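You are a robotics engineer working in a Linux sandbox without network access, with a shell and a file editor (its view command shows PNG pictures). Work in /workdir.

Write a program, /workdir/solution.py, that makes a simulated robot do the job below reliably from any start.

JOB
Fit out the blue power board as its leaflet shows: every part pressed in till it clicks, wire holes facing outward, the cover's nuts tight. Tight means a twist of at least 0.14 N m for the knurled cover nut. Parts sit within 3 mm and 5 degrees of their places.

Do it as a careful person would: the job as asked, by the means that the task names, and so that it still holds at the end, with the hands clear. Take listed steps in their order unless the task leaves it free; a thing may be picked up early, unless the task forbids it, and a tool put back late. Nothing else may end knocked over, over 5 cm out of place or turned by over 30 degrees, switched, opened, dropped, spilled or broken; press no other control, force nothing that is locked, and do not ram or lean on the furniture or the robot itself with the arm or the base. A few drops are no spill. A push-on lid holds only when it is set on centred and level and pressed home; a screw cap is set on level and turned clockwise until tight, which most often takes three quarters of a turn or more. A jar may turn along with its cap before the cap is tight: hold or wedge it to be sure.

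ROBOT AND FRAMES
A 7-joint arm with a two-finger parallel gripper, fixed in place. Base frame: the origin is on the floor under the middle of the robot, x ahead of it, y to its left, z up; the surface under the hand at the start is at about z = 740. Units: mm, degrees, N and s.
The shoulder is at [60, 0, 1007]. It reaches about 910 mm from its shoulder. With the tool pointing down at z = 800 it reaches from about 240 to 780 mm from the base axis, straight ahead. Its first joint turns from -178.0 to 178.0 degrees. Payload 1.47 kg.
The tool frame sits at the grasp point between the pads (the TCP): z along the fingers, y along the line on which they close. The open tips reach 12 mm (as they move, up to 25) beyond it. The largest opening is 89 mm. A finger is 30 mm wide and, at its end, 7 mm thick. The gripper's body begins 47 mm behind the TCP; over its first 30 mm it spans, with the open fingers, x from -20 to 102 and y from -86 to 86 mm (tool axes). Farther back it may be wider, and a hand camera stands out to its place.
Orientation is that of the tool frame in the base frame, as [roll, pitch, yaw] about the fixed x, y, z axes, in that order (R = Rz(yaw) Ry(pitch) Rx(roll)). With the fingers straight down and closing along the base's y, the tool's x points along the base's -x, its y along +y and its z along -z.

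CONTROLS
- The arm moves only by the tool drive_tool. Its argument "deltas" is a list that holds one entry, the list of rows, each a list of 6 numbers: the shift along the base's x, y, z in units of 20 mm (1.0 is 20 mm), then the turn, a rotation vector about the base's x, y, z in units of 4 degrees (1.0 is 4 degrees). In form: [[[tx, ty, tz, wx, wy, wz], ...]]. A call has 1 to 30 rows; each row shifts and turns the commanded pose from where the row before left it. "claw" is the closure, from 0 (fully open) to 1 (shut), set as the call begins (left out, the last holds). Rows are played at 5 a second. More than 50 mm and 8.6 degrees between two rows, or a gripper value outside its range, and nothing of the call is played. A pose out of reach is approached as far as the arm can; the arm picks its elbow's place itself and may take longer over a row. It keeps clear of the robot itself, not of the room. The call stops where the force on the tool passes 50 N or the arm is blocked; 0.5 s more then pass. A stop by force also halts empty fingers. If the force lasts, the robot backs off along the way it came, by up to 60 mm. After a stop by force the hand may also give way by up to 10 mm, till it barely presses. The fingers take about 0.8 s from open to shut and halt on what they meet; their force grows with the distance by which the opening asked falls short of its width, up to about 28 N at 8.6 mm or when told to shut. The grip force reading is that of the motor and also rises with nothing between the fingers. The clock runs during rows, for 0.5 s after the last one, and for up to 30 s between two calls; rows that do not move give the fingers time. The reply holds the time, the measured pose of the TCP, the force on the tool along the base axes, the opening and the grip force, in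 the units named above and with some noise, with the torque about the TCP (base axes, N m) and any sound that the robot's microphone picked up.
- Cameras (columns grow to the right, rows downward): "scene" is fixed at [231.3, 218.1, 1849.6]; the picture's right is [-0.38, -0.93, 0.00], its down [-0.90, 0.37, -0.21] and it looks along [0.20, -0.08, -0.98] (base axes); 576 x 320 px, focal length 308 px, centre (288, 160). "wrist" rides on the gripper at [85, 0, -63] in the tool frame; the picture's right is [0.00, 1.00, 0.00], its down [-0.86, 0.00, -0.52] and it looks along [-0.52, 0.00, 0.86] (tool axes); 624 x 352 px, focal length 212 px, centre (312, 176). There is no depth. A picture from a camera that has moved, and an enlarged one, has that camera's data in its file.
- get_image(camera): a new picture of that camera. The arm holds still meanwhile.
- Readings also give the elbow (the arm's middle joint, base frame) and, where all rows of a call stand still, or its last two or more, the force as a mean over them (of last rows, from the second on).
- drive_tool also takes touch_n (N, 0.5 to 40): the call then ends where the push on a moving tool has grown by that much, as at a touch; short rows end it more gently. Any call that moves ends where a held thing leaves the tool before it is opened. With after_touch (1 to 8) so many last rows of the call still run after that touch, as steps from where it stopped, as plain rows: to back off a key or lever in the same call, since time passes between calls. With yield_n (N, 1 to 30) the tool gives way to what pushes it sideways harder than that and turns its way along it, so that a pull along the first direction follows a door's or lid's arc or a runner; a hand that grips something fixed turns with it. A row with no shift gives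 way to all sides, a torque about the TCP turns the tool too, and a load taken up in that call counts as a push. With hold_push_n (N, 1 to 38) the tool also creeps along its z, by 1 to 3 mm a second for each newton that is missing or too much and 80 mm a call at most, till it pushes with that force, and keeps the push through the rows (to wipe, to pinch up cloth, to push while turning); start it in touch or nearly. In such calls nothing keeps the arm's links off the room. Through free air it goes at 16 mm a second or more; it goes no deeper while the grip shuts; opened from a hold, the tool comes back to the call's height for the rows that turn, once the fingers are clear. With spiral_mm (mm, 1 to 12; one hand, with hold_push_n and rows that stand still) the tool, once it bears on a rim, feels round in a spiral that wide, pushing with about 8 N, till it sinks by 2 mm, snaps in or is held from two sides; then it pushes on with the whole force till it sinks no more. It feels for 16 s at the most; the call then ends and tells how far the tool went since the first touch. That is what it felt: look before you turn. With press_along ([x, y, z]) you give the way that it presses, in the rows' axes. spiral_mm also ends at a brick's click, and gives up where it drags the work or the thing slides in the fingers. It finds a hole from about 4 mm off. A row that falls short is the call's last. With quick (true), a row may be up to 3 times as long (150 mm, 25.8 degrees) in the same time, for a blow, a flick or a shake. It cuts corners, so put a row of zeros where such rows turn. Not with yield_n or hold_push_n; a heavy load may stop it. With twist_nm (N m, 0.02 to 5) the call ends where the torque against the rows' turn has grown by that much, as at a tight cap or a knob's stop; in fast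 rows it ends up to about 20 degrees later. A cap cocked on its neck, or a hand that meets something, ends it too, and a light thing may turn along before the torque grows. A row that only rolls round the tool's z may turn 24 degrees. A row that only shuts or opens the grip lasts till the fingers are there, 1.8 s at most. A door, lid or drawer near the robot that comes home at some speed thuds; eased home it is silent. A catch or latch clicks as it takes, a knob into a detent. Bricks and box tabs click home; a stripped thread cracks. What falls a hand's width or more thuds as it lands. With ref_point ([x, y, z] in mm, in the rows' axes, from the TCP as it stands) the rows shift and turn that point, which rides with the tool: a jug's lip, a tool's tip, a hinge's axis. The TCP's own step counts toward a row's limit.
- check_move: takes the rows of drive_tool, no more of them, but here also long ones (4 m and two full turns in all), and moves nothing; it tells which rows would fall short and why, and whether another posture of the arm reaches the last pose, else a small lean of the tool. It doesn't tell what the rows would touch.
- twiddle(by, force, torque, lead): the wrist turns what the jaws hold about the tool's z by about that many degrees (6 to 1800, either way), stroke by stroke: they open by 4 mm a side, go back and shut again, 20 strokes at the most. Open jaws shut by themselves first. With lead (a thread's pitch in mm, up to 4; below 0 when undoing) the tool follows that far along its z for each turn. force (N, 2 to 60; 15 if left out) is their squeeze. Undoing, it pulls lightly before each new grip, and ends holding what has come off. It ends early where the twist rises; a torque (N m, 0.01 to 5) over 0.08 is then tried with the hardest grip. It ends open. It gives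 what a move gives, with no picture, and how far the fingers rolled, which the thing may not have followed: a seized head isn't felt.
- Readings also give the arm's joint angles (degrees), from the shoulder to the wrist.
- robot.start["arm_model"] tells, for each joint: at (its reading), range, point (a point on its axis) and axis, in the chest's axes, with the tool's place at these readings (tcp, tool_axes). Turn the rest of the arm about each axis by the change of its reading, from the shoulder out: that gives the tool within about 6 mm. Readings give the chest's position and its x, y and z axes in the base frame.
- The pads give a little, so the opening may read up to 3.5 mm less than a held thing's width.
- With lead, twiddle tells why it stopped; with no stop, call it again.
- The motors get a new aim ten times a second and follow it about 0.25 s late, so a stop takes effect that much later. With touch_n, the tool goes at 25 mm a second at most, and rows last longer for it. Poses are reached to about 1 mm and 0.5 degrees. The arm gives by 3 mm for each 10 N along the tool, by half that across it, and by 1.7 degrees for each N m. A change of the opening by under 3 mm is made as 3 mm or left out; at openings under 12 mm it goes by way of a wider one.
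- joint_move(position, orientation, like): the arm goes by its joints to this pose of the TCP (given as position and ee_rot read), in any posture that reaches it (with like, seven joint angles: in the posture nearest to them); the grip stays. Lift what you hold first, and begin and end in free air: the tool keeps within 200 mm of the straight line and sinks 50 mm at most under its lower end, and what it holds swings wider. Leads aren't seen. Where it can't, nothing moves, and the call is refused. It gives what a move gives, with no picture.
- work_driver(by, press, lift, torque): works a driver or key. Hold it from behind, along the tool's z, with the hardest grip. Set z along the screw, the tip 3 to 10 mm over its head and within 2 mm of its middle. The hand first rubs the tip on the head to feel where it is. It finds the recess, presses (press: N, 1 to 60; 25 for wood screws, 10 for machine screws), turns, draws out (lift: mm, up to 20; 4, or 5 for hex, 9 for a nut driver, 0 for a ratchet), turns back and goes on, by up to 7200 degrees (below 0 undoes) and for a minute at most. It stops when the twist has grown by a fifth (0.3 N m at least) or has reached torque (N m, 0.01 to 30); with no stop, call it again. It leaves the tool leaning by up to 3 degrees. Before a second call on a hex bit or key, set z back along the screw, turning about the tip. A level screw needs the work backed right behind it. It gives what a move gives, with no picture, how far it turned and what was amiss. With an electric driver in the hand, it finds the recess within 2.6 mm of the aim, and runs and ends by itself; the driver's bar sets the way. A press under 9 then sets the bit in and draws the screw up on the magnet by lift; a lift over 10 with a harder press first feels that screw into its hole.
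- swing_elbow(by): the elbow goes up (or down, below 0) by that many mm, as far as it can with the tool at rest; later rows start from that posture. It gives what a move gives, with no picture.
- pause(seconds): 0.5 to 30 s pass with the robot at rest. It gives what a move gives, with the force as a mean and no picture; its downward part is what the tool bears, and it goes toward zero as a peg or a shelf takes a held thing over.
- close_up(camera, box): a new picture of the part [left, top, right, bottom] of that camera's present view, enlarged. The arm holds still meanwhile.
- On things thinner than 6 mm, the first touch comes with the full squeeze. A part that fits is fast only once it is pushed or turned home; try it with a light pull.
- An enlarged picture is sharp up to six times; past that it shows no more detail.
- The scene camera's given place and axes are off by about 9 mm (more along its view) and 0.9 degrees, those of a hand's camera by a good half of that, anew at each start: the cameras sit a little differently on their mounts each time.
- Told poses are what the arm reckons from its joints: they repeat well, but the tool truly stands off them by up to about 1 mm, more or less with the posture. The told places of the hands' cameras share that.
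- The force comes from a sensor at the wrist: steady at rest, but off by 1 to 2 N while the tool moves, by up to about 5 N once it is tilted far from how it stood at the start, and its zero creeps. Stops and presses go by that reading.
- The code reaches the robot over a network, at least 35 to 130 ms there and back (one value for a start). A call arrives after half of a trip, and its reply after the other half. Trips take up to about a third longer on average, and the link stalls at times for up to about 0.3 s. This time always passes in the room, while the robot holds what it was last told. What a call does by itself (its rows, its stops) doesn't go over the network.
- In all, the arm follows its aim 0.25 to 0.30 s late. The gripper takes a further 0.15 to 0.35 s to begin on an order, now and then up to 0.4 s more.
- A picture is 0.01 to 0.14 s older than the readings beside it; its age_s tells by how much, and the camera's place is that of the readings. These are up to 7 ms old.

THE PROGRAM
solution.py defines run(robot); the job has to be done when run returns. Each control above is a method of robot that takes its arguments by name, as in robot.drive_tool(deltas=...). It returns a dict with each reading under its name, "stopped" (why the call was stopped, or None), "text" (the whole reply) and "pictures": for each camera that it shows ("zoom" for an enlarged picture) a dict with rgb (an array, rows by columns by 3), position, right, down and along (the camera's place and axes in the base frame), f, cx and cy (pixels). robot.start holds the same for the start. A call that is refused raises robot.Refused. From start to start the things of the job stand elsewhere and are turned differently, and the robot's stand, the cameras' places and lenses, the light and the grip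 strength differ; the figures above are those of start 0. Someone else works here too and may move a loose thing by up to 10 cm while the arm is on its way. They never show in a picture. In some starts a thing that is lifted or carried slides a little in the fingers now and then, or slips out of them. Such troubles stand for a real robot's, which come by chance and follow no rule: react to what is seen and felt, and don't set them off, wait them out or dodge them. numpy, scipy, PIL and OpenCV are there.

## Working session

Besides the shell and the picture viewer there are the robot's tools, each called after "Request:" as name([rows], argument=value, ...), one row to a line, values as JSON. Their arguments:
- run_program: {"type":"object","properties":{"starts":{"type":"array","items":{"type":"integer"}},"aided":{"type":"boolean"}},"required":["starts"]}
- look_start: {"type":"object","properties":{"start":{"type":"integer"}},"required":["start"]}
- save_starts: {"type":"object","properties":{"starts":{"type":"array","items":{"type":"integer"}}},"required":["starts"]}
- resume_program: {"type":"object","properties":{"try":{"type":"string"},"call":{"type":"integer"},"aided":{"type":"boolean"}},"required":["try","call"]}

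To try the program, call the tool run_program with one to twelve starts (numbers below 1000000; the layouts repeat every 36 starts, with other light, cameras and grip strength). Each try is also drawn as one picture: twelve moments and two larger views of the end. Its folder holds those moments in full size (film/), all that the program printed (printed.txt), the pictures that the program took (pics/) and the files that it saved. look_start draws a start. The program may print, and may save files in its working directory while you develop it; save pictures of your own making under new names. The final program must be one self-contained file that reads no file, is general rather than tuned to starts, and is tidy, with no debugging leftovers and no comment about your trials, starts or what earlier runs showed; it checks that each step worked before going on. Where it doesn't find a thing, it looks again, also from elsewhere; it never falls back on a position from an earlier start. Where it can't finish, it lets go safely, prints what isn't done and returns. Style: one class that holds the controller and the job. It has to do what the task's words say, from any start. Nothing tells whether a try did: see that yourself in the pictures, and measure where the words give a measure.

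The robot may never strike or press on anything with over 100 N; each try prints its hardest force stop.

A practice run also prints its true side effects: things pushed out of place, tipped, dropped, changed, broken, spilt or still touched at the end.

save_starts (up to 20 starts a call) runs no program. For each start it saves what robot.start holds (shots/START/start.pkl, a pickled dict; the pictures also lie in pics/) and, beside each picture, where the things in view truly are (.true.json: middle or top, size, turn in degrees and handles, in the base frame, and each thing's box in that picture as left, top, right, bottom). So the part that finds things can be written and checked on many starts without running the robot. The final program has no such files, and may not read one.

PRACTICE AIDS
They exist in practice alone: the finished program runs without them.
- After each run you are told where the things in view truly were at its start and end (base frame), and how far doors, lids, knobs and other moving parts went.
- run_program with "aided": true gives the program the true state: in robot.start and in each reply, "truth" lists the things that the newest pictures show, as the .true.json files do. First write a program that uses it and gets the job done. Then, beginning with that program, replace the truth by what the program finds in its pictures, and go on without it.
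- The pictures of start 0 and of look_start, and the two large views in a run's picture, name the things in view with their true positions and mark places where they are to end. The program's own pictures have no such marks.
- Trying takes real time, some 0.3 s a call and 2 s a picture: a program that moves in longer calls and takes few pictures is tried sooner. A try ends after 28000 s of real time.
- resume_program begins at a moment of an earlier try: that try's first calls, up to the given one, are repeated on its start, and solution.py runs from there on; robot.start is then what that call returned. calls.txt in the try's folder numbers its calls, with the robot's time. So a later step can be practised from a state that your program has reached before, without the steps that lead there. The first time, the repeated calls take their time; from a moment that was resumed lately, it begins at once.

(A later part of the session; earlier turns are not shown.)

```bash
cd /workdir; cat dev/src/d_view* dev/src/e_search*; grep -n "^def " dev/src/d_w_colour* dev/src/f_arm*; cat dev/lg.sh dev/exp2.py
```

```text
# ---------------------------------------------------------------- pictures and edge fitting

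def camera_pose(picture):
    axes = Rotation.from_matrix(np.c_[picture["right"], picture["down"], picture["along"]])
    return pose(picture["position"], axes.as_matrix())


def make_view(picture, opening, tool, mount):
    """A picture of the hand camera, with the tool's pose and the camera's true place on the tool."""
    rgb = np.asarray(picture["rgb"], np.uint8)
    soft = cv2.GaussianBlur(rgb.astype(np.float32), (0, 0), 0.9)
    level = cv2.GaussianBlur(soft.mean(2), (0, 0), 2.0)[..., None] + 25
    dx = cv2.Sobel(soft, cv2.CV_32F, 1, 0, scale=1 / 8) / level
    dy = cv2.Sobel(soft, cv2.CV_32F, 0, 1, scale=1 / 8) / level
    grain = max(0.002, float(np.percentile(length(dx[::3, ::3]), 35)))
    return Record(rgb=rgb, soft=soft, dx=dx, dy=dy, grain=grain, tool=tool, camera=tool @ mount,
                  opening=opening, f=float(picture["f"]), size=np.array(rgb.shape[1::-1]),
                  centre=np.array([picture["cx"], picture["cy"]]) - 0.5, screens=[])


def project(view, points):
    """Pixels and depths of points of the base frame."""
    local = (points - view.camera[:3, 3]) @ view.camera[:3, :3]
    depth = np.maximum(local[..., 2], 1.0)
    return local[..., :2] / depth[..., None] * view.f + view.centre, depth


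def rays(view, pixels):
    local = (np.asarray(pixels, float) - view.centre) / view.f
    return unit(np.concatenate([local, np.ones(local.shape[:-1] + (1,))], -1)) @ view.camera[:3, :3].T


def on_level(view, pixels, z):
    """Where the rays of these pixels meet the level z."""
    ray, eye = rays(view, pixels), view.camera[:3, 3]
    return eye + ray * ((z - eye[2]) / np.minimum(ray[..., 2], -1e-3))[..., None]


def sample(image, pixels):
    pixels = np.asarray(pixels, np.float32)
    flat = pixels.reshape(1, -1, 2) if pixels.ndim != 3 else pixels
    if not flat.size:
        return np.zeros(pixels.shape[:-1] + image.shape[2:], image.dtype)
    out = cv2.remap(image, flat[..., 0], flat[..., 1], cv2.INTER_LINEAR, borderMode=cv2.BORDER_REPLICATE)
    return out.reshape(pixels.shape[:-1] + image.shape[2:])


def in_sight(view, points, margin=3, hand=True):
    """Which points are in the picture and neither behind the hand nor behind a known thing."""
    pixels, depth = project(view, points)
    good = (depth > 20) & ((pixels > margin) & (pixels < view.size - 1 - margin)).all(-1)
    screens = view.screens + [(view.tool, hand_boxes(round(view.opening, 1)))] * hand
    for frame, boxes in screens:
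        back = inverse(frame)
        good[good] = ~hidden(carry(back, points[good]), carry(back, view.camera[:3, 3]), boxes)
    return good


def find_edges(view, shape, frame, reach, hand=True):
    """Looks up to reach mm to both sides of each edge sample for the edge in the picture."""
    eye = view.camera[:3, 3]
    index, points, contour = seen_edges(shape, carry(inverse(frame), eye))
    points = carry(frame, points)
    good = in_sight(view, points, hand=hand)
    index, points, contour = index[good], points[good], contour[good]
    across = unit(np.cross(points - eye, shape.tangent[index] @ frame[:3, :3].T))
    found = Record(index=index, points=points, across=across, contour=contour,
                   offset=np.zeros(len(index)), strength=np.zeros(len(index)), pixel=np.ones(len(index)))
    if not len(index):
        return found
    pixels, _ = project(view, points)
    normal = unit((across @ view.camera[:3, :3])[:, :2])
    scale = np.sum((project(view, points + 0.1 * across)[0] - pixels) * normal, 1) / 0.1
    half = int(np.ceil(max(2.0, reach * np.median(scale)))) + 1
    steps = np.arange(-half, half + 1)
    line = pixels[:, None] + steps[:, None] * normal[:, None]
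    dx, dy = sample(view.dx, line), sample(view.dy, line)
    nx, ny = normal[:, 0, None, None], normal[:, 1, None, None]
    power = length(dx * nx + dy * ny)
    clean = np.maximum(power - 1.5 * length(dx * ny - dy * nx) - 1.5 * view.grain, 0)[:, 1:-1]
    peak = (power[:, 1:-1] >= power[:, :-2]) & (power[:, 1:-1] > power[:, 2:])
    strength = peak * clean / (clean + 0.012)
    best = np.argmax(strength * np.exp(-(steps[1:-1] / (0.8 * half)) ** 2), 1)
    row = np.arange(len(best))
    a, b, c = power[row, best], power[row, best + 1], power[row, best + 2]
    fine = np.clip(0.5 * (a - c) / np.minimum(a - 2 * b + c, -1e-9), -0.5, 0.5)
    found.offset, found.strength, found.pixel = (steps[best + 1] + fine) / scale, strength[row, best], 1 / scale
    return found


def edge_weights(found, shape, reach):
    width = np.maximum(0.35 * reach, 0.6 * found.pixel)
    return (found.strength * shape.span[found.index] / (1 + (found.offset / width) ** 2) ** 2
            / (found.pixel ** 2 + 0.1 ** 2) * 0.1)


def levers(found, about):
    """How each edge sample moves across itself with a shift (mm) and a turn (degrees)."""
    return np.c_[found.across, np.radians(np.cross(found.points - about, found.across))]


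def moved(frame, change):
    return pose(frame[:3, 3] + change[:3], turn(change[3:6]) @ frame[:3, :3])


def fit_shape(views, shape, frame, reaches=(2.5, 1.5, 0.8, 0.5), spread=(9, 9, 9, 20, 20, 20),
              axes=np.eye(3), slack=0.4):
    """Fits a shape's pose to the edges of the views. It stays near the given pose, within about
    spread (mm, degrees, along axes); each view may be off by slack mm, as the arm is."""
    first, count = frame, len(views)
    both = np.kron(np.eye(2), axes)
    prior = np.zeros((6 + 3 * count,) * 2)
    prior[:6, :6] = both @ np.diag(1 / np.square(np.asarray(spread, float))) @ both.T
    prior[6:, 6:] = np.eye(3 * count) / (slack if count > 1 else 0.001) ** 2
    drift = np.zeros((count, 3))
    for reach in reaches:
        away = np.r_[frame[:3, 3] - first[:3, 3], turn_vector(frame[:3, :3] @ first[:3, :3].T), drift.ravel()]
        matrix, vector = prior.copy(), -prior @ away
        for k, view in enumerate(views):
            found = find_edges(view, shape, shifted(frame, drift[k]), reach)
            rows = np.zeros((len(found.index), len(vector)))
            rows[:, :6], rows[:, 6 + 3 * k:9 + 3 * k] = levers(found, frame[:3, 3]), found.across
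            weighted = rows.T * edge_weights(found, shape, reach)
            matrix += weighted @ rows
            vector += weighted @ found.offset
        change = np.linalg.solve(matrix, vector)
        frame, drift = moved(frame, change), drift + change[6:].reshape(-1, 3)
    return frame, drift


def fit_mount(views, mount):
    """The camera's true place on the tool, from pictures of the fingers at different openings."""
    shapes = [finger_shape(view.opening) for view in views]
    tries = np.mgrid[-10:10.1, -10:10.1, -22:22.1:2].reshape(3, -1).T @ mount[:3, :3].T
    score = 0
    for view, shape in zip(views, shapes):
        view.camera = view.tool @ mount
        power = np.minimum(np.hypot(length(view.dx), length(view.dy)), 0.08)
        dark = cv2.erode(view.soft.max(2), np.ones((5, 5), np.uint8)) < 90
        pixels = project(view, carry(view.tool, shape.points - tries[:, None]))[0]
        score = score + sample(cv2.GaussianBlur(power * dark, (0, 0), 2.0), pixels).mean(1)
    mount = shifted(mount, tries[np.argmax(score)])
    for reach in (2.0, 1.5, 1.0, 0.7, 0.5, 0.4, 0.3):
        matrix, vector, strength = np.diag([0.1] * 3 + [1.0] * 3), np.zeros(6), []
        for view, shape in zip(views, shapes):
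            view.camera = view.tool @ mount
            found = find_edges(view, shape, view.tool, reach, hand=False)
            rows = -levers(found, view.camera[:3, 3]) @ np.kron(np.eye(2), view.tool[:3, :3])
            weighted = rows.T * edge_weights(found, shape, reach)
            matrix, vector = matrix + weighted @ rows, vector + weighted @ found.offset
            strength += list(found.strength * (np.abs(found.offset) < 0.15))
        mount = moved(mount, np.linalg.solve(matrix, vector))
    return mount, np.mean(strength)


# ---------------------------------------------------------------- searching for a part's pose

BINS = 8


def ridges(view):
    """The strength (0 to 1) and the doubled direction of the edges in a view."""
    if not hasattr(view, "ridge"):
        tensor = [np.sum(a * b, 2) for a, b in ((view.dx, view.dx), (view.dy, view.dy), (view.dx, view.dy))]
        ridge = cv2.morphologyEx(np.sqrt(tensor[0] + tensor[1]), cv2.MORPH_TOPHAT, np.ones((7, 7), np.uint8))
        ridge = np.maximum(ridge - 2 * view.grain, 0)
        view.ridge, view.direction = ridge / (ridge + 0.012), np.arctan2(2 * tensor[2], tensor[0] - tensor[1])
    return np.where(view.explained, np.minimum(view.ridge, 0.3), view.ridge), view.direction


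def make_patch(view, centre, radius, cell, colour):
    """The view about a point, one pixel to a cell (mm): the nearness of edges by direction, and the colour."""
    middle, depth = project(view, centre)
    zoom, half = view.f / depth * cell, int(radius / cell)
    low = np.clip(middle - half * zoom - 4, 0, view.size - 2).astype(int)
    high = np.clip(middle + half * zoom + 4, low + 2, view.size).astype(int)
    window = np.s_[low[1]:high[1], low[0]:high[0]]
    ridge, direction = (image[window] for image in ridges(view))
    warp = np.c_[np.eye(2) * zoom, middle - half * zoom - low]
    grow, step = np.ones((int(zoom / 2) * 2 + 1,) * 2, np.uint8), np.ones((3, 3), np.uint8)

    def cut(image):
        return cv2.warpAffine(image.astype(np.float32), warp, (2 * half + 1,) * 2,
                              flags=cv2.INTER_LINEAR | cv2.WARP_INVERSE_MAP, borderValue=0.3)

    layers = []
    for k in range(BINS):
        layer = ridge * np.clip((np.cos(direction - 2 * np.pi * k / BINS) - 0.3) / 0.5, 0, 1)
        layer = cut(cv2.dilate(cv2.GaussianBlur(layer, (3, 3), 0.6), grow))
        near = cv2.dilate(layer, step)
        layers.append(np.maximum(layer, np.maximum(0.8 * near, 0.45 * cv2.dilate(near, step))))
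    layers.append(cut(likeness(view, colour)[window]))
    return Record(view=view, layers=np.ravel(layers), middle=middle, zoom=zoom, half=half)


@lru_cache(maxsize=None)
def sphere_points(count):
    k = np.arange(count) + 0.5
    z, a = 1 - 2 * k / count, np.pi * (1 + 5 ** 0.5) * k
    return np.c_[np.sqrt(1 - z * z) * np.cos(a), np.sqrt(1 - z * z) * np.sin(a), z]


def edge_worth(shape, index, contour):
    kind = shape.kind[index]
    return shape.span[index] * np.where(kind == PIN, 1.3, np.where(contour, 1.0, 0.5))


def aspects(shape, count=56):
    """For many directions of view, a fixed number of the edge samples that show, with their worth."""
    if not hasattr(shape, "aspects"):
        picks, worths = [], []
        for way in sphere_points(400):
            index, _, contour = seen_edges(shape, shape.middle + way * 200)
            total = np.cumsum(edge_worth(shape, index, contour))
            picks.append(index[np.searchsorted(total, (np.arange(count) + 0.5) / count * total[-1])])
            worths.append(total[-1])
        shape.aspects = np.array(picks), np.array(worths)
    return shape.aspects


def coarse_poses(patches, shape, rotations, places, keep):
    """Tries each rotation with the shape's middle at each place, and returns the best poses."""
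    picks, worths = aspects(shape)
    centre, across = places.mean(0), np.swapaxes(rotations, 1, 2)
    total = np.zeros((len(rotations), len(places)), np.float32)
    for patch in patches:
        view, size = patch.view, 2 * patch.half + 1
        aspect = np.argmax(unit(view.camera[:3, 3] - centre) @ rotations @ sphere_points(400).T, 1)
        index = picks[aspect]
        points = centre + (shape.points[index] - shape.middle) @ across
        pixels = project(view, points)[0]
        way = project(view, points + shape.tangent[index] @ across)[0] - pixels
        layer = np.round((np.arctan2(way[..., 1], way[..., 0]) / np.pi + 0.5) * BINS).astype(int) % BINS
        inner = project(view, centre + (shape.core - shape.middle) @ across)[0]
        shifts = np.round((project(view, places)[0] - project(view, centre)[0]) / patch.zoom).astype(int)
        shifts, which = np.unique(shifts[:, 1] * size + shifts[:, 0], return_inverse=True)
        means = []
        for spots, layers in ((pixels, layer), (inner, BINS)):
            cell = np.round((spots - patch.middle) / patch.zoom).astype(int) + patch.half
            cell = (layers * size + cell[..., 1]) * size + cell[..., 0]
            means.append(np.stack([patch.layers.take(cell + shift, mode="clip").mean(1) for shift in shifts], 1))
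        total += ((means[0] - 0.3) * (worths[aspect] / worths.mean())[:, None] ** 0.5 + 0.5 * means[1])[:, which]
    lowest = ((shape.corners - shape.middle) @ rotations[:, 2].T).min(0)[:, None] + places[:, 2]
    total[lowest < TABLE - 1 - shape.radius / 10] = -9
    poses = []
    for flat in np.argsort(-total, axis=None)[:1500]:
        r, p = np.unravel_index(flat, total.shape)
        if all(length(places[p] - place) > shape.radius / 3 or np.trace(rotations[r] @ other.T) < 2.86
               for place, other in poses):
            poses.append((places[p], rotations[r]))
            if len(poses) == keep:
                break
    return [pose(place - rotation @ shape.middle, rotation) for place, rotation in poses]


def edge_support(views, shape, frame, drift=None):
    """How well a pose explains the edges: a score to compare poses by, and the share that is found."""
    score, hit, whole = 0.0, 0.0, 1e-6
    for k, view in enumerate(views):
        found = find_edges(view, shape, frame if drift is None else shifted(frame, drift[k]), 0.7)
        match = found.strength * np.exp(-(found.offset / np.maximum(0.45, 1.2 * found.pixel)) ** 2)
        worth = edge_worth(shape, found.index, found.contour)
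        hit, whole = hit + worth @ match, whole + worth.sum()
        if view.screens:
            match = np.where(sample(view.explained, project(view, found.points)[0]), np.minimum(match, 0.45), match)
        score += worth @ (match - 0.3)
    return score / len(views), hit / whole


def silhouette(view, hulls, frame):
    mask = np.zeros(view.bare.shape, np.uint8)
    for hull in hulls:
        paint(mask, view, carry(frame, hull), 1)
    return (mask > 0) & open_mask(view)


def rate(views, shape, colour, frame, drift):
    """A pose with its score, the share of its edges that show, and how much of it has the colour."""
    score, share = edge_support(views, shape, frame, drift)
    fills = []
    for view, shift in zip(views, drift):
        body = silhouette(view, shape.hulls, shifted(frame, shift))
        area = np.sum(likeness(view, colour)[body] - 0.5)
        if shape.blades:
            area += np.sum(likeness(view, shape.metal)[silhouette(view, shape.blades, shifted(frame, shift)) & ~body] - 0.4)
        score += 0.6 * area * (project(view, frame[:3, 3])[1] / view.f) ** 2 / len(views)
        fills += [likeness(view, colour)[body].mean()] if body.any() else []
    sunk = TABLE - 1.5 - carry(frame, shape.corners)[:, 2].min()
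    return Record(shape=shape, colour=colour, frame=frame, drift=drift, share=share, fill=np.mean(fills or 0),
                  score=score - shape.radius * max(0, sunk))


def refine(views, shape, colour, frame, reach=2.5, **options):
    frame, drift = fit_shape(views, shape, frame, (reach, 0.65 * reach, 0.4 * reach, 0.8, 0.5), **options)
    return rate(views, shape, colour, frame, drift)


@lru_cache(maxsize=None)
def rotations_of(alike, resting):
    """Rotations in which a part lies or stands flat, or all rotations."""
    ups = [Z, -Z, X, Y, -X, -Y] if resting else sphere_points(150)
    if alike < 90:
        ups = [turn(Y * tilt)[:, 2] for tilt in range(0, 181, 90 if resting else 15)]
    elif alike == 180:
        ups = [up for up in ups if up[0] + 0.01 * up[1] >= 0]
    tilts = [aligning(up, Z) if up[2] > -0.999 else turn(X * 180) for up in ups]
    return np.array([turn(Z * yaw) @ tilt for tilt in tilts for yaw in range(0, 360, 10 if resting else 15)])


def grid_places(centre, radius, levels, step):
    line = np.arange(-int(radius / step), int(radius / step) + 1) * step
    return np.array([(centre[0] + a, centre[1] + b, z) for a in line for b in line for z in levels
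                     if a * a + b * b <= radius * radius + 1])


def match_part(views, shape, colour, spot, radius, thorough=True):
    """The pose of a part, with its middle within radius of a spot, that fits the views best."""
    cell = shape.radius / 15
    low = min(np.ptp(shape.corners, axis=0)) / 2
    levels = TABLE + np.arange(low, shape.radius * 0.7 + 12 + max(0, spot[2] - TABLE - 16), 2.6 * cell)
    centre = np.r_[spot[:2], levels.mean()]
    patches = [make_patch(view, centre, radius + 1.5 * shape.radius + 15, cell, colour) for view in views]
    frames = coarse_poses(patches, shape, rotations_of(shape.alike, True), grid_places(centre, radius, levels, 2 * cell), 7)
    best = max((refine(views, shape, colour, frame, 2.5 * cell) for frame in frames), key=lambda found: found.score)
    if thorough:
        middle = carry(best.frame, shape.middle)
        places = grid_places(middle, 3.2 * cell, middle[2] + np.array([-2, 0, 2]) * cell, 2 * cell)
        frames = coarse_poses(patches, shape, rotations_of(shape.alike, False), places, 6)
        best = max([best] + [refine(views, shape, colour, frame, 2.5 * cell) for frame in frames], key=lambda found: found.score)
    return best


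def best_turn(views, found):
    """Tries a found part in the other rotations that give it nearly the same outline."""
    shape, middle = found.shape, found.shape.body.mean(0)
    swaps = [pose(middle - rotation @ middle, rotation) for rotation in Rotation.create_group("O").as_matrix()
             if np.allclose(np.abs(rotation) @ np.ptp(shape.body, axis=0), np.ptp(shape.body, axis=0), atol=3.1)
             and np.trace(rotation) < 2.9 and (shape.alike == 360 or rotation[2, 2] < 0.5)]
    others = [refine(views, shape, found.colour, found.frame @ swap, 2.0) for swap in swaps]
    ranked = sorted([found] + others, key=lambda other: -other.score)
    rivals = [other.score for other in ranked if gap(other.frame, ranked[0].frame)[1] > 45]
    ranked[0].lead = ranked[0].score - max(rivals, default=-99)
    return ranked[0]


def shade_of(views, found):
    """A found part's own colour, in the palette's terms; a vivid one shows best where it is deepest."""
    shades = []
    for view, shift in zip(views, found.drift):
        mask = silhouette(view, found.shape.hulls, shifted(found.frame, shift))
        if mask.sum() > 20:
            depth = length(view.chroma)
            mask &= depth >= np.percentile(depth[mask], 0 if tone_of(found.colour) == tone_of(None) else 55)
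            shades.append(np.r_[np.median(view.chroma[mask], 0), np.log(np.median(view.colour[mask].max(1)) / view.light)])
    return np.median(shades, 0) if shades else np.zeros(3)


def colour_gap(shade, colour):
    wanted = np.array(PALETTE[colour])
    paler = np.clip(shade[:2] @ wanted[:2] / max(wanted[:2] @ wanted[:2], 0.01), 0.75, 1.25)
    return np.hypot(length(shade[:2] - paler * wanted[:2]), (0.25 if wanted[:2] @ wanted[:2] > 0.01 else 0.5) * (shade[2] + 0.06 - wanted[2]))


dev/src/d_w_colour.py:11:def colour_cast(views):
dev/src/d_w_colour.py:23:def chroma_of(rgb):
dev/src/d_w_colour.py:29:def add_colours(view, cast, light):
dev/src/d_w_colour.py:41:def paint(image, view, points, value):
dev/src/d_w_colour.py:50:def open_mask(view):
dev/src/d_w_colour.py:60:def tone_of(colour):
dev/src/d_w_colour.py:65:def add_backdrop(view, things):
dev/src/d_w_colour.py:86:def likeness(view, colour):
dev/src/f_arm.py:6:def hand_down(yaw):
dev/src/f_arm.py:11:def bearing_of(point):
dev/src/f_arm.py:15:def wrapped(angle):
dev/src/f_arm.py:19:def arm_record(start):
dev/src/f_arm.py:27:def forward(arm, joints):
dev/src/f_arm.py:38:def postures(arm, tools):
dev/src/f_arm.py:63:def bent_to(arm, joints, position):
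dev/src/f_arm.py:75:def joint_route(arm, first, last, depth=3):
dev/src/f_arm.py:86:def viewing_pose(mount, eye, point, yaw):
dev/src/f_arm.py:93:def survey_stations(aside):
#!/bin/bash
# short digest of a run's log
for d in /workdir/runs/$1*; do echo "#### $d"; python3 - $d <<'P'
import sys,re
out=[];cur=None
for l in open(sys.argv[1]+'/printed.txt'):
    l=l.rstrip()
    if not l.strip(): continue
    m=re.match(r'\[(\d+) (\d+)s (\d+)\] +(.*)',l); t=m.group(4) if m else l
    if m: last=m
    if t.startswith('=='):
        n=t[3:].rsplit(' ',1)[0]
        if n!=cur: out.append(f'\n{m.group(1)} {n}:'); cur=n
    elif t.startswith('grasp'): g=re.search(r'\[(\w) ([\d.]+)',t); out.append(' '+(g.group(1)+str(round(float(g.group(2)))) if g else 'NOGRASP'))
    elif t.startswith('push'): out.append('*' if 'SNAP' in t else '.')
    elif 'survey' in t: out.append(' <'+t.replace('survey ','').replace('missing [] ','').replace('new []','')[:110]+'>')
    elif 'twiddle' in t: out.append('T' if 'rose to the torque' in t else 't')
    elif 'REFUSED' in t: out.append(' REF')
    elif t.startswith('!') and 'left the tool' not in t: out.append(' !('+t[2:60]+')')
    elif not m: out.append(' {'+t.split(': ',1)[-1][:70]+'}')
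print(''.join(out),last.groups()[:3])
P
done

RESUME='/workdir/runs/017_start0/s0302.pkl'
class Exp(Debug):
    def lower_onto(s,seat,clear,entered,limit):
        H=lambda:(s.tool@s.hold.frame)[2,3]-seat[2,3]
        log('tool x',s.tool[:3,0],'y',s.tool[:3,1],'held',s.hold.frame[:3,3],turn_vector(s.hold.frame[:3,:3]))
        def goto(ax,ay,h):
            t=shifted(seat@flat_pose(0,0,h,0),s.tool[:3,:2]@(ax,ay))@inverse(s.hold.frame)
            s.line(t,3); s.settle(t,0.2,5); return t
        for ax,ay,F in [(-1,0,10),(-2.2,0,10),(-1.5,2,10),(4,0,10),(1,3.2,10),(-1.5,-2,26)]:
            t=goto(ax,ay,9.8); c=s.reply['clock']
            r=s.play(np.zeros((5,6)),hold_push_n=F,spiral_mm=4)
            log(ax,ay,'took',s.reply['clock']-c,r['stopped'],'snap' in r['text'],r.get('the tool went since the first touch'),'H',H(),s.force,((s.tool@s.hold.frame)[:3,3]-seat[:3,3])@s.tool[:3,:2],angle_between(s.tool[:3,2],t[:3,2]))
            if F<20: s.shift(Z*(14-H()),3); s.look_at_hold()
        s.let_go(6); s.shift(Z*30,12); s.seated_pose(s.parts[0],seat); s.see_board(s.look(seat[:3,3],40,s.board))
        raise SystemExit
    def fit_out(s):
        try: s.advance(s.parts[0])
        except SystemExit: pass
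CLASS=Exp
```

```bash
cd /workdir; ls runs | tail -30; for k in 3 14 27 28; do echo == $k; wc -l runs/020_start$k/printed.txt runs/020_start$k/calls.txt; done; ls runs/020_start3 | grep -v '^x\|^s0\|^s1\|^s2\|^s3'
```

```text
007_start0
008_start0
009_start0
010_start36
011_start36
012_start36
013_start0
013_start1
014_start0
015_start0
015_start3
016_start0
016_start11
016_start12
016_start14
016_start20
016_start24
016_start27
016_start28
016_start3
016_start31
016_start4
016_start5
017_start0
018_start0
019_start0
020_start14
020_start27
020_start28
020_start3
== 3
  2249 runs/020_start3/printed.txt
  4494 runs/020_start3/calls.txt
  6743 total
== 14
  2364 runs/020_start14/printed.txt
  4717 runs/020_start14/calls.txt
  7081 total
== 27
  2394 runs/020_start27/printed.txt
  5527 runs/020_start27/calls.txt
  7921 total
== 28
  3550 runs/020_start28/printed.txt
 10090 runs/020_start28/calls.txt
 13640 total
calls.txt
film
film.png
pics
printed.txt
s4040.pkl
s4049.pkl
s4126.pkl
s4163.pkl
s4198.pkl
s4236.pkl
s4278.pkl
s4320.pkl
s4362.pkl
s4406.pkl
s4414.pkl
solution.py
```

```bash
cd /workdir; bash dev/lg.sh 020 | cut -c1-420
```

```text
#### /workdir/runs/020_start14

0 purple fuse: <x001 > L14 {the jaws didn't get it} S7 S8 F3 {it has turned in the fingers} L15 L14 S15 S15 F2..*
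445 orange fuse: S11 S9 REF F2*
577 brown fuse: L13 S9 F3*
697 red fuse: S15 {the jaws didn't get it} L20 {the jaws didn't get it}
748 blue fuse: L16 S11 S15 S15 S12 S12 S12 F2*
1061 yellow fuse: S12 S9 {it isn't where it was seen} <x113 new [[red fuse [609 -113 747]] [yellow fuse [575 -206 748]] [cover [673 105 740]] [right nut [547 -85 748> S15 F4.. {it doesn't stand in its socket} L15 S15 F1..
1442 red fuse: L18 {it doesn't look as it did} L20 {the jaws didn't get it} L21 S11 F4 {it has turned in the fingers} F2*
1632 cover: F1.
1684 left nut: F2.ttTT
1741 right nut: F2.tTT
1799 black relay: S8 S7 F1*
1910 grey relay: S8 F1*
2005 yellow relay: S8 REF F1*
2098 teal relay: L10 S7 F1*
2227 buzzer: S5 F2 F2 F2 F2 F2 F2 F2 F2 F2 F2 F2
2662 module: S6 S6 {it doesn't look as it did} S8 F1*
2807 6 pole terminal: S7 S10 {it isn't where it was seen} <x296 new [[buzzer [357 309 744]] [6 pole terminal [314 -353 747]]]> L10 S12 {it isn't where it was seen} <x306 new [[6 pole terminal [312 -353 748]]]> L13 {it doesn't look as it did} {it isn't where it was seen} <x310 new [[6 pole terminal [369 -298 747]]]> L13 S16 L16 S18
3286 2 pole terminal: L11 S9 S7 F1..*
3474 4 pole terminal: S9 S10 L10 S12 {it isn't where it was seen} <x363 new [[6 pole terminal [342 -332 747]] [4 pole terminal [365 -218 747]]]> L13 S15 {it isn't where it was seen} <x373 new [[4 pole terminal [363 -235 747]]]> L16 K17 K17 K20
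3955 3 pole terminal: L10 S6 S10 S10 {the jaws didn't get it} S12 {the jaws didn't get it}
4107 5 pole terminal: S8 S7 {the jaws didn't get it} S10 {the jaws didn't get it}
4193 3 pole terminal: S14 {it isn't where it was seen} <x419 new [[3 pole terminal [412 229 748]]]> L16 S12 S16 K14 K18
4464 5 pole terminal: S12 {the jaws didn't get it} S12 {the jaws didn't get it} S13 {the jaws didn't get it} L13 S13 {the jaws didn't get it} S15 {the jaws didn't get it} {it isn't where it was seen} <x455 new [[5 pole terminal [377 -117 747]]]> S11 {the jaws didn't get it} S12 {the jaws didn't get it} {buzzer, 6 pole terminal, 4 pole terminal, 3 pole terminal, 5 pole term} ('4716', '6713', '7919')
#### /workdir/runs/020_start27

0 purple fuse: <x001 > L20 {the jaws didn't get it} {it isn't where it was seen} <x005 new [[purple fuse [527 -194 748]] [cover [673 -9 740]] [black relay [697 212 754]] [3 pole terminal [640 > S11 S9 F3 {it slipped out of the fingers} <x019 new [[purple fuse [554 55 760]] [cover [673 -9 740]] [buzzer [676 -539 764]]]> L15 S13 F2.. {it doesn't stand in its socket} S16 F2. {it doesn't stand in its socket} L18 S18
614 orange fuse: L20 {the jaws didn't get it} L19 {the jaws didn't get it}
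660 brown fuse: S9 S9 S9 S9 S9 S9 S9 F2*
985 red fuse: L14 S13 S15 {it doesn't look as it did} L18 S12 S12 S12 S12 S12 F1*
1346 blue fuse: L11 S9 F4 {it doesn't look as it did} F5 {the jaws didn't get it}
1453 yellow fuse: S9 F9 {it has turned in the fingers} F3*
1581 orange fuse: S13 {the jaws didn't get it} {it isn't where it was seen} <x159 new [[purple fuse [559 -313 757]] [orange fuse [456 -332 741]] [blue fuse [568 -207 748]] [cover [673 -9 > L19 S9 F3 {it slipped out of the fingers} <x170 new [[orange fuse [592 -214 751]] [cover [673 -9 740]]]> F3 {it has turned in the fingers} L18 S15 S15 F8 {the jaws didn't get it}
1962 blue fuse: L17 S16 {it isn't where it was seen} <x200 new [[orange fuse [601 -214 758]] [blue fuse [436 -120 742]] [cover [673 -9 740]]]> S16 F6 {the jaws didn't get it} F6 {the jaws didn't get it} F7*
2217 cover: F1.
2257 left nut: F6.ttTT
2329 right nut: F2 {it slipped out of the fingers} <x228 new [[orange fuse [601 -215 762]] [right nut [500 -161 741]]]> F3.ttTT
2463 black relay: S6 F1 F1 F1*
2626 grey relay: S6 F1*
2714 yellow relay: L10 S6 F1*
2836 teal relay: S6 F1..*
2949 buzzer: {it isn't where it was seen} <x286 new [[buzzer [678 -541 760]] [6 pole terminal [708 -287 747]]]> {it isn't where it was seen} <x288 new [[buzzer [707 280 744]]]> S5 {it slipped out of the fingers} <x292 new [[buzzer [708 280 745]]]> F6*
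3166 module: F1*
3211 6 pole terminal: S10 S10 {it isn't where it was seen} <x312 new [[6 pole terminal [378 -188 748]]]> L10 S13 S12 {it isn't where it was seen} <x326 new [[6 pole terminal [384 -192 748]]]> S15 {it isn't where it was seen} <x332 new [[6 pole terminal [389 -197 748]] [2 pole terminal [845 181 780]]]> L16 K17 K17
3700 2 pole terminal: {it isn't where it was seen} <x346 new [[orange fuse [601 -217 764]] [2 pole terminal [668 -560 755]]]> {it isn't where it was seen} <x348 new [[2 pole terminal [621 -570 751]]]> {that is the 4 pole terminal} {that is the 4 pole terminal} {it isn't where it was seen} <x352 new [[2 pole terminal [572 -562 776]]]> {it isn't where it was seen} <x354 new [[2 pole terminal [650 -569 750]]]> {it isn't
4113 4 pole terminal: S6 {it isn't where it was seen} <x369 new [[4 pole terminal [329 -335 748]]]> S10 {it isn't where it was seen} <x375 new [[4 pole terminal [314 -349 748]]]> L10 S12 L13 S16 S15 S16 {it isn't where it was seen} <x401 new [[4 pole terminal [312 -352 747]]]> K17
4602 3 pole terminal: S7 {it isn't where it was seen} <x411 new [[3 pole terminal [349 288 748]]]> L10 S10 {it isn't where it was seen} <x421 new [[3 pole terminal [350 312 748]]]> L13 S15 S14 {it isn't where it was seen} <x435 new [[orange fuse [601 -216 763]] [3 pole terminal [341 330 749]]]> K17 K18 L20
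5112 5 pole terminal: L10 S6 {it isn't where it was seen} <x457 new [[5 pole terminal [655 -567 758]]]> {it isn't where it was seen} <x459 new [[5 pole terminal [379 -106 747]]]> S10 {it isn't where it was seen} <x465 new [[5 pole terminal [388 -107 747]]]> S12 L13 F1..* {purple fuse, orange fuse, 6 pole terminal, 2 pole terminal, 4 pole ter} ('5524', '7732', '9071')
#### /workdir/runs/020_start28

0 purple fuse: <x001 > L11 S11 S9 F4 {the jaws didn't get it} F2... {it doesn't go in} F1.*
363 orange fuse: S9 F3..*
471 brown fuse: L14 {the jaws didn't get it} L14 {the jaws didn't get it}
523 red fuse: S9 S12 {it isn't where it was seen} <x055 new [[brown fuse [570 -457 742]] [red fuse [517 -412 747]] [blue fuse [574 -298 748]] [yellow fuse [400 -> L16 L14 S15 F1..*
845 blue fuse: L20 S11 F3.. {it doesn't go in} F4 {the jaws didn't get it} F3......*
1141 yellow fuse: S9 F3.*
1244 brown fuse: L18 {it slipped out of the fingers} <x117 new [[brown fuse [321 -383 742]] [cover [379 -6 740]] [grey relay [623 -563 795]]]> S9 F3..*
1421 cover: F1.
1459 left nut: F2....... {it doesn't go in} F2...ttTT
1675 right nut: F4....... {it doesn't go in} F2.....ttTT {it isn't tight on the cover} F2 {it slipped out of the fingers} <x180 missing [right nut] > <x181 missing [right nut] new [[black relay [428 210 753]] [grey relay [517 77 759]] [2 pole terminal [665 -254> REF <x182 missing [right nut] > {it isn't to be seen} <x183 new [[right nut [535 -169 776]]]> F2 {it doesn't look as it did} F2 {it slipped out of the finger
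2149 black relay: <x188 missing [right nut] > S6 F1....... {it doesn't go in} F1....... {it doesn't go in} F1....... {it hasn't clicked home} {it isn't where it was seen} <x232 missing [right nut] new [[black relay [690 -31 754]]]> L10 L13 K15 L16 S15 F1.... {it hasn't clicked home} F1....... {it doesn't go in}
3143 grey relay: F1....... {it doesn't go in} F1.... {it doesn't stand in its socket} F1....... {it doesn't go in} F1...*
3587 yellow relay: S6 F1....... {it doesn't go in} F1.... {it doesn't stand in its socket} F1 {the jaws didn't get it} F1 {the jaws didn't get it}
3907 teal relay: S7 F1....... {it hasn't clicked home} F1....... {it doesn't go in} F1 {it slipped out of the fingers} <x380 missing [right nut] new [[teal relay [503 159 759]]]> F1....... {it doesn't go in} F1.. !(drive_tool [] stopped in row 3: the force on the tool pass).. {it doesn't stand in its socket} F1........ {it hasn't clicked home} F1....... {it hasn't clicked home} F3... {it hasn't clicked home} F2 {the 
5223 yellow relay: F1....... {it doesn't go in} F1....... {it doesn't go in} F1. {it doesn't go in} {it isn't where it was seen} <x490 missing [right nut] new [[yellow relay [356 294 754]] [teal relay [412 243 753]]]> L10 L13 K15
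5736 buzzer: S8 S8 F4 REF REF REF..... {it hasn't clicked home} {it isn't where it was seen} <x522 missing [right nut] new [[buzzer [497 -208 754]]]> L12 L13 S13 F1 {the hand met something on its way down} <x539 missing [right nut] new [[buzzer [680 -571 754]]]> {it isn't where it was seen} <x541 missing [right nut] new [[buzzer [322 -415 749]]]> K15 F1 {the hand met something on its way down} <x550 missing [right nu
6409 module: F1....... {it doesn't go in} F1......*
6682 6 pole terminal: L10 S6 {the jaws didn't get it} S9 {the jaws didn't get it}
6772 2 pole terminal: L13 S7 S7 F1....... {it doesn't go in} F1....... {it doesn't go in} F1....... {it doesn't go in} F1....... {it doesn't go in} F1....... {it doesn't go in} F1....... {it doesn't go in} F1....... {it doesn't go in} F1....... {it doesn't go in} F1....... {it doesn't go in}
8072 4 pole terminal: L10 S8 F1....... {it doesn't go in} F1....... {it doesn't go in} F1....... {it doesn't go in} F1....... {it doesn't go in} F1... {it hasn't clicked home} F1....... {it doesn't go in} F1....... {it doesn't go in} F1....... {it doesn't go in} F1 {the board isn't where it was} <x829 missing [right nut] new [[buzzer [319 -418 743]]]> F1....... {it doesn't go in}
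9400 3 pole terminal: S7 {it isn't where it was seen} <x848 missing [right nut] new [[3 pole terminal [625 -640 782]]]> {that is the 5 pole terminal} {that is the 5 pole terminal} {it isn't where it was seen} <x852 missing [right nut] new [[3 pole terminal [571 -651 768]]]> {that is the 5 pole terminal} {that is the 5 pole terminal} {that is the 5 pole terminal} {that is the 5 pole terminal} {that is the 5 pole termi
9652 5 pole terminal: {that is the 6 pole terminal} {that is the 6 pole terminal} {that is the 6 pole terminal} {that is the 6 pole terminal} NOGRASP {the jaws can't get at it} {that is the 6 pole terminal} {that is the 6 pole terminal} {that is the 6 pole terminal} {that is the 6 pole terminal} {that is the 6 pole terminal} {that is the 6 pole terminal} {it isn't where it was seen}
9806 6 pole terminal: <x872 missing [right nut] new [[5 pole terminal [580 -646 773]]]> S11 {the jaws didn't get it} S12 {the jaws didn't get it} S13 {the jaws didn't get it} L13 S13 {the jaws didn't get it} S16 {the jaws didn't get it} L16 S14 {the jaws didn't get it} S16 {the jaws didn't get it} {right nut, black relay, yellow relay, teal relay, buzzer, 6 pole termi} ('10091', '13617', '20727')
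#### /workdir/runs/020_start3

0 purple fuse: <x001 > S9 F2.*
177 orange fuse: L13 S9 S9 F2 {it doesn't look as it did} F4...*
397 brown fuse: S10 S9 F3. {it doesn't stand in its socket} S13 F3 {the jaws didn't get it} F3 {the jaws didn't get it}
600 red fuse: L13 S9 F3 {the jaws didn't get it} F3 {the jaws didn't get it}
722 blue fuse: S11 {it isn't where it was seen} <x073 missing [blue fuse] new [[red fuse [593 -216 750]] [cover [619 -39 740]]]> <x074 missing [blue fuse] new [[cover [619 -39 740]]]> REF <x075 missing [blue fuse] new [[cover [619 -39 740]]]> {it isn't to be seen} <x076 missing [blue fuse] new [[cover [619 -39 740]]]> <x077 missing [blue fuse] new [[cover [619 -39 740]]]> REF <x078 missing [blue fuse] new [[cover [61
1026 yellow fuse: S9 S9 S9 F3....*
1235 brown fuse: F6.. {it hasn't clicked home} S16 F3....*
1424 red fuse: F2*
1470 cover: F1.
1509 left nut: F2.ttTT
1577 right nut: F2.ttTT
1640 black relay: S6 F1*
1721 grey relay: L10 S6 F1 F1*
1885 yellow relay: L10 S6 F1*
2008 teal relay: S6 F1*
2092 buzzer: S5 F1 F1 F1 F1 F1 F1 F1 F1 F1 F1 F1
2544 module: F1*
2594 6 pole terminal: S7 S6 {it isn't where it was seen} <x252 missing [blue fuse] new [[buzzer [367 297 745]] [6 pole terminal [339 -331 747]]]> S10 F1..
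2824 2 pole terminal: S7 F1..*
2938 4 pole terminal: L10 S6 {it isn't where it was seen} <x284 missing [blue fuse] new [[4 pole terminal [356 -306 747]]]> S9 {it isn't where it was seen} <x290 missing [blue fuse] new [[4 pole terminal [334 -332 747]]]> S12 S12 S13 S13 S13 S13 S12
3430 3 pole terminal: S6 S10 S10 S12 K14 L16 S16 {it isn't where it was seen} <x348 missing [blue fuse] new [[3 pole terminal [374 -209 747]]]> L16 S18 F1.. {it doesn't go in} F1....*
3996 5 pole terminal: S6 {it isn't where it was seen} <x379 missing [blue fuse] new [[5 pole terminal [352 -230 748]]]> S10 S10 S10 S12 S12 S12 S13 S12 {it isn't where it was seen} <x413 missing [blue fuse] new [[5 pole terminal [363 -242 747]]]> S16 {blue fuse, buzzer, 4 pole terminal, 5 pole terminal} ('4493', '6616', '8182')
```

View /workdir/start0/pics/000_scene.png

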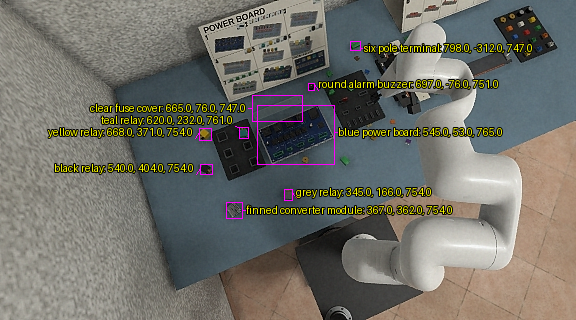

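```bash
cd /workdir; awk '/== brown fuse 1/,/== red fuse 1/' runs/020_start27/printed.txt | cut -c1-170 | sed 's/shade.*//' | head -64
```

```text
[660 901s 950] == brown fuse 1
[667 909s 957] x057 insp brown fuse [442.7 -218.4 742.8] up [1 0 0.04] low 0.19 sc 123.94 0.85 0.77 lead 75.83 
[667 909s 959] grasp brown fuse [S 8.7 tilt 60 w 19 29 jaws [0 -1 0]]
[673 921s 967] x058 last [0.3 0.1 0] [0 -0 0.2] 0.85
[679 929s 973]   touch False [-0.4 0.1 0.3] [0.5 0.2 -0.2]
[680 931s 975]   shut 19.1 [0.6 0.2 -0.4]
[683 933s 978] x059 held [-2 -0.1 2.8] [-0.2 11 0.2] 0.85
[687 939s 985] x060 held [-0.2 -0 0.2] [0.1 0.1 -0] 0.85
[689 943s 988]   touch False [0.1 -0.4 0] [0.5 0.4 -0.4]
[689 943s 988]   let go [406.3 -242.2 741.4] tilt 51.2
[691 946s 990] == brown fuse 2
[703 961s 1002] x061 insp brown fuse [404.1 -241 742.3] up [1 0.01 0.03] low -0.31 sc 98.33 0.75 0.66 lead 73.9 
[703 961s 1004] grasp brown fuse [S 8.9 tilt 55 w 19 29 jaws [0 -1 0]]
[710 974s 1011] x062 last [0.2 0.3 0] [0 0 -0.2] 0.85
[716 982s 1017]   touch False [0.5 0.2 0.5] [0.8 0.1 -0.1]
[717 984s 1019]   shut 19.1 [0.6 0.1 -0.1]
[720 986s 1022] x063 held [-0.9 -0.1 2.2] [0.4 5.5 -0.3] 0.89
[724 992s 1030] x064 held [-1.6 0 1.3] [-0.1 -0.7 0.1] 0.84
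[730 999s 1037]   touch False [0.4 -1.1 0.3] [0.4 0.1 -0.1]
[730 999s 1037]   let go [406.5 -242.8 741.5] tilt 52.1
[732 1002s 1039] == brown fuse 3
[744 1017s 1050] x065 insp brown fuse [405.1 -241.8 742.3] up [1 0.01 0.03] low -0.34 sc 98.5 0.76 0.65 lead 74.24 
[744 1017s 1053] grasp brown fuse [S 9 tilt 55 w 19 29 jaws [0 -1 -0]]
[751 1031s 1063] x066 last [0.4 0.2 0] [-0 -0 -0.3] 0.83
[757 1039s 1068]   touch False [0.1 0.1 0.2] [0.9 0 -0.3]
[758 1041s 1070]   shut 19.1 [0.8 0 -0.1]
[761 1043s 1074] x067 held [-1 -0.1 2.3] [0.3 9 -0.2] 0.88
[765 1049s 1080] x068 held [-1 -0 0.6] [-0 -3.9 0] 0.88
[769 1054s 1086]   touch False [0.1 0.4 0.1] [0.7 0.2 -0.5]
[769 1054s 1086]   let go [406.4 -241.6 741.5] tilt 52.5
[771 1057s 1088] == brown fuse 4
[783 1072s 1100] x069 insp brown fuse [404.1 -240.1 742.2] up [1 0.01 0.03] low -0.42 sc 97.55 0.75 0.65 lead 73.28 
[783 1072s 1102] grasp brown fuse [S 9 tilt 55 w 19 29 jaws [-0 -1 -0]]
[790 1086s 1111] x070 last [0.3 0.1 0] [-0 -0 -0.2] 0.86
[796 1094s 1116]   touch False [-0.4 -0.1 0.7] [0.6 0.2 -0.2]
[797 1095s 1118]   shut 19.1 [0.8 0.1 -0.2]
[800 1098s 1122] x071 held [-0.8 0 1.7] [-0.3 9.2 0.2] 0.84
[804 1103s 1130] x072 held [-0.8 -0 0.5] [-0.1 -3.9 0.1] 0.9
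[810 1111s 1137]   touch False [-0.1 0.3 0.7] [0.8 -0.2 -0.1]
[810 1111s 1137]   let go [405.9 -241.7 742] tilt 51.7
[812 1114s 1139] == brown fuse 5
[824 1129s 1151] x073 insp brown fuse [402.5 -239.5 742.2] up [1 0.01 0.03] low -0.44 sc 100.51 0.76 0.67 lead 73.6 
[824 1129s 1153] grasp brown fuse [S 9 tilt 55 w 19 29 jaws [0 -1 0]]
[831 1143s 1162] x074 last [0.2 0.2 0] [0 0 -0] 0.85
[837 1151s 1166]   touch False [0.1 -0.3 0.1] [0.8 -0.1 -0.2]
[838 1152s 1168]   shut 19.1 [0.8 0.1 -0.2]
[841 1154s 1171] x075 held [-1.5 -0 2.1] [-0.2 8.7 0.2] 0.86
[845 1160s 1177] x076 held [0.2 0 -0.1] [-0 0 0.1] 0.87
[848 1165s 1182]   touch False [0.2 -0.1 -0.1] [0.6 -0.3 -0.3]
[848 1165s 1182]   let go [406.6 -241.8 741.2] tilt 48.21
[850 1168s 1184] == brown fuse 6
[861 1182s 1197] x077 insp brown fuse [403.9 -238.6 742.2] up [1 0.01 0.04] low -0.42 sc 123.79 0.76 0.79 lead 75.74 
[861 1182s 1199] grasp brown fuse [S 8.9 tilt 55 w 19 29.1 jaws [0 -1 0]]
[868 1196s 1208] x078 last [-0.2 -0.3 0] [0 -0 -0.1] 0.85
[872 1202s 1212]   touch False [-0.3 -0.3 0.5] [0.7 -0.2 -0.2]
[873 1204s 1214]   shut 19.1 [0.6 -0.1 -0.2]
[876 1206s 1216] x079 held [-1.3 -0.1 2.4] [-0.1 9.5 0.1] 0.89
[880 1212s 1223] x080 held [-1 -0 0.5] [0.1 -4.2 -0] 0.84
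[886 1219s 1231]   touch False [0.7 0.5 0.1] [0.7 0.1 0]
[886 1219s 1231]   let go [407 -241.4 741.6] tilt 52.3
[888 1222s 1233] == brown fuse 7
[900 1237s 1245] x081 insp brown fuse [404.6 -240.2 742.4] up [1 0.01 0.03] low -0.23 sc 96.95 0.74 0.65 lead 72.98 
[900 1237s 1247] grasp brown fuse [S 8.9 tilt 55 w 19 29 jaws [-0 -1 0]]
[907 1251s 1256] x082 last [0.6 0.1 0] [0 -0 0] 0.84
```

```bash
cd /workdir; for k in 3 14 27 28; do echo "## $k"; grep -B4 "jaws didn't" runs/020_start$k/printed.txt | grep -v '^--' | sed 's/^\[[0-9]* [0-9]*s [0-9]*\] *//' | awk '/^grasp/{g=$0} /last/{l=$1} /^touch/{t=$0} /^shut/{s=$2} /jaws didn/{print substr(g,7,70),l,substr(t,7),"shut",s; s="";g="";t=""}' | awk '!s[substr($0,1,14)]++ || NR%3==0' | cut -c1-150; done
```

```text
## 3
brown fuse [F 3.1 tilt 1 w 5 20.5 jaws [1 0 -0]] x053 False [0.5 0.4 0.8] [0.2 0.7 0.5] shut 0
red fuse [F 3 tilt 0 w 5 20.7 jaws [1 -0 -0]] x065 False [0.5 0.1 -0.2] [0.3 0.3 0.5] shut 0
red fuse [F 3.1 tilt 1 w 5 20.8 jaws [-1 -0 0]] x067 False [0.7 0.5 -0.2] [0.4 0.1 0.5] shut 0
## 14
purple fuse [L 13.5 tilt 0 w 19 29.4 jaws [-0 -1 -0]] x003 False [-0.2 -0 -0.2] [0.5 -0.1 0.6] shut 7.6
red fuse [S 14.9 tilt 60 w 19 31.7 jaws [0 -1 -0]] x068 False [-0.2 0.4 -0.6] [0.3 -0.1 0.5] shut 0
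 x070 False [-0.2 0.2 0.5] [0.3 -0.4 0.5] shut 0
red fuse [L 20.3 tilt 25 w 18.9 28.1 jaws [0 -0 -1]] x143 False [0 -0.1 0.9] [0.6 -0.9 0.3] shut 12.4
3 pole terminal [S 9.5 tilt 60 w 19 29.3 jaws [1 -0 0]] x403 True [0.1 0.1 8.9] [0.7 0.7 0.7] shut 
3 pole terminal [S 12.4 tilt 60 w 19 29.3 jaws [1 0 0]] x405 True [-0 0.7 9.2] [0.8 0.1 0] shut 
5 pole terminal [S 6.9 tilt 55 w 29.2 39.2 jaws [1 -0 -0]] x411 True [0.6 0.6 7.7] [0.5 0.1 0.1] shut 
5 pole terminal [S 11.7 tilt 55 w 29.2 42.5 jaws [1 0 -0]] x441 False [0 -0 -0.3] [0.1 0.2 0.1] shut 32.4
5 pole terminal [S 12.9 tilt 35 w 29.2 42.4 jaws [-1 -0 0]] x451 False [-0.3 -0.7 -0.5] [0 0 0.1] shut 32.4
5 pole terminal [S 11.8 tilt 60 w 29.2 41.8 jaws [1 -0 0]] x459 False [-0.1 -0.5 -0.1] [0.4 0.1 0.4] shut 31.9
## 27
 x003 False [0.5 -0.2 -0.2] [0 -0.3 1] shut 0
orange fuse [L 19.9 tilt 5 w 18.9 28.1 jaws [-0 -0 1]] x054 True [0.3 -0.2 0] [0.2 0.1 0.4] shut 13.3
 x056 False [-0.2 0.4 0.2] [0.5 0 0.1] shut 0
blue fuse [F 4.6 tilt 1 w 5 22.9 jaws [-1 0 0]] x140 False [-0.4 -0.3 0.1] [0.3 0.1 0] shut 0
orange fuse [S 13.4 tilt 35 w 19 31.6 jaws [0 -1 0]] x157 False [0 -0.1 0.8] [0.3 -0.1 1.1] shut 0
orange fuse [F 7.8 tilt 57 w 19 32 jaws [0 -1 -0]] x190 False [-0.1 -0.5 -0.8] [0.1 -0.5 0.3] shut 0
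 x206 False [-0.6 0.4 -0.4] [0.5 -0.3 -0.1] shut 0
blue fuse [F 6.2 tilt 3 w 5 21.4 jaws [-1 -0 -0]] x208 False [-0.8 -0 -0.3] [0.6 -0.5 0.2] shut 0
## 28
 x015 False [-0.3 0.1 0.6] [-0.1 -0.3 0.3] shut 0
brown fuse [L 13.5 tilt 0 w 19 29.9 jaws [0 1 -0]] x043 True [-0.1 -0.2 0.2] [0.1 0.1 0.1] shut 6.4
brown fuse [L 13.5 tilt 0 w 19 29.8 jaws [-0 -1 0]] x045 False [-0.2 -0.1 0.6] [0 -0.1 0.3] shut 0
blue fuse [F 3.5 tilt 5 w 5 22.7 jaws [1 -0 -0]] x092 False [0.6 0.3 -0.8] [-0.4 -0.4 0] shut 0
yellow relay [F 0.6 tilt 0 w 28 38 jaws [1 0 -0]] x345 True [0.5 -0.6 5.5] [0.3 -1.3 0.8] shut 
yellow relay [F 0.6 tilt 0 w 28 38.1 jaws [-1 -0 0]] x347 True [0.4 0 3.9] [0.3 -1.3 0.8] shut 
teal relay [F 1.7 tilt 0 w 28 37.3 jaws [-0 1 0]] x437 True [0.7 0 2.5] [1 -1.4 0.9] shut 
6 pole terminal [S 6.4 tilt 60 w 34.3 44.3 jaws [1 -0 0]] x584 True [0.1 -0.2 10.2] [-0 -1.9 0.9] shut 
6 pole terminal [S 9.4 tilt 60 w 34.3 44.4 jaws [1 -0 -0]] x586 True [1 0.7 10.1] [-0.3 -1.8 0.7] shut 
6 pole terminal [S 13.1 tilt 35 w 34.3 47 jaws [-1 -0 0]] x878 False [0 -0.2 -0.3] [0.1 -2.7 0.1] shut 37.1
6 pole terminal [S 14.1 tilt 60 w 34.3 46.9 jaws [1 0 -0]] x892 False [-0 -0.1 0.6] [-0.3 -2.8 -0.5] shut 37.1
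```

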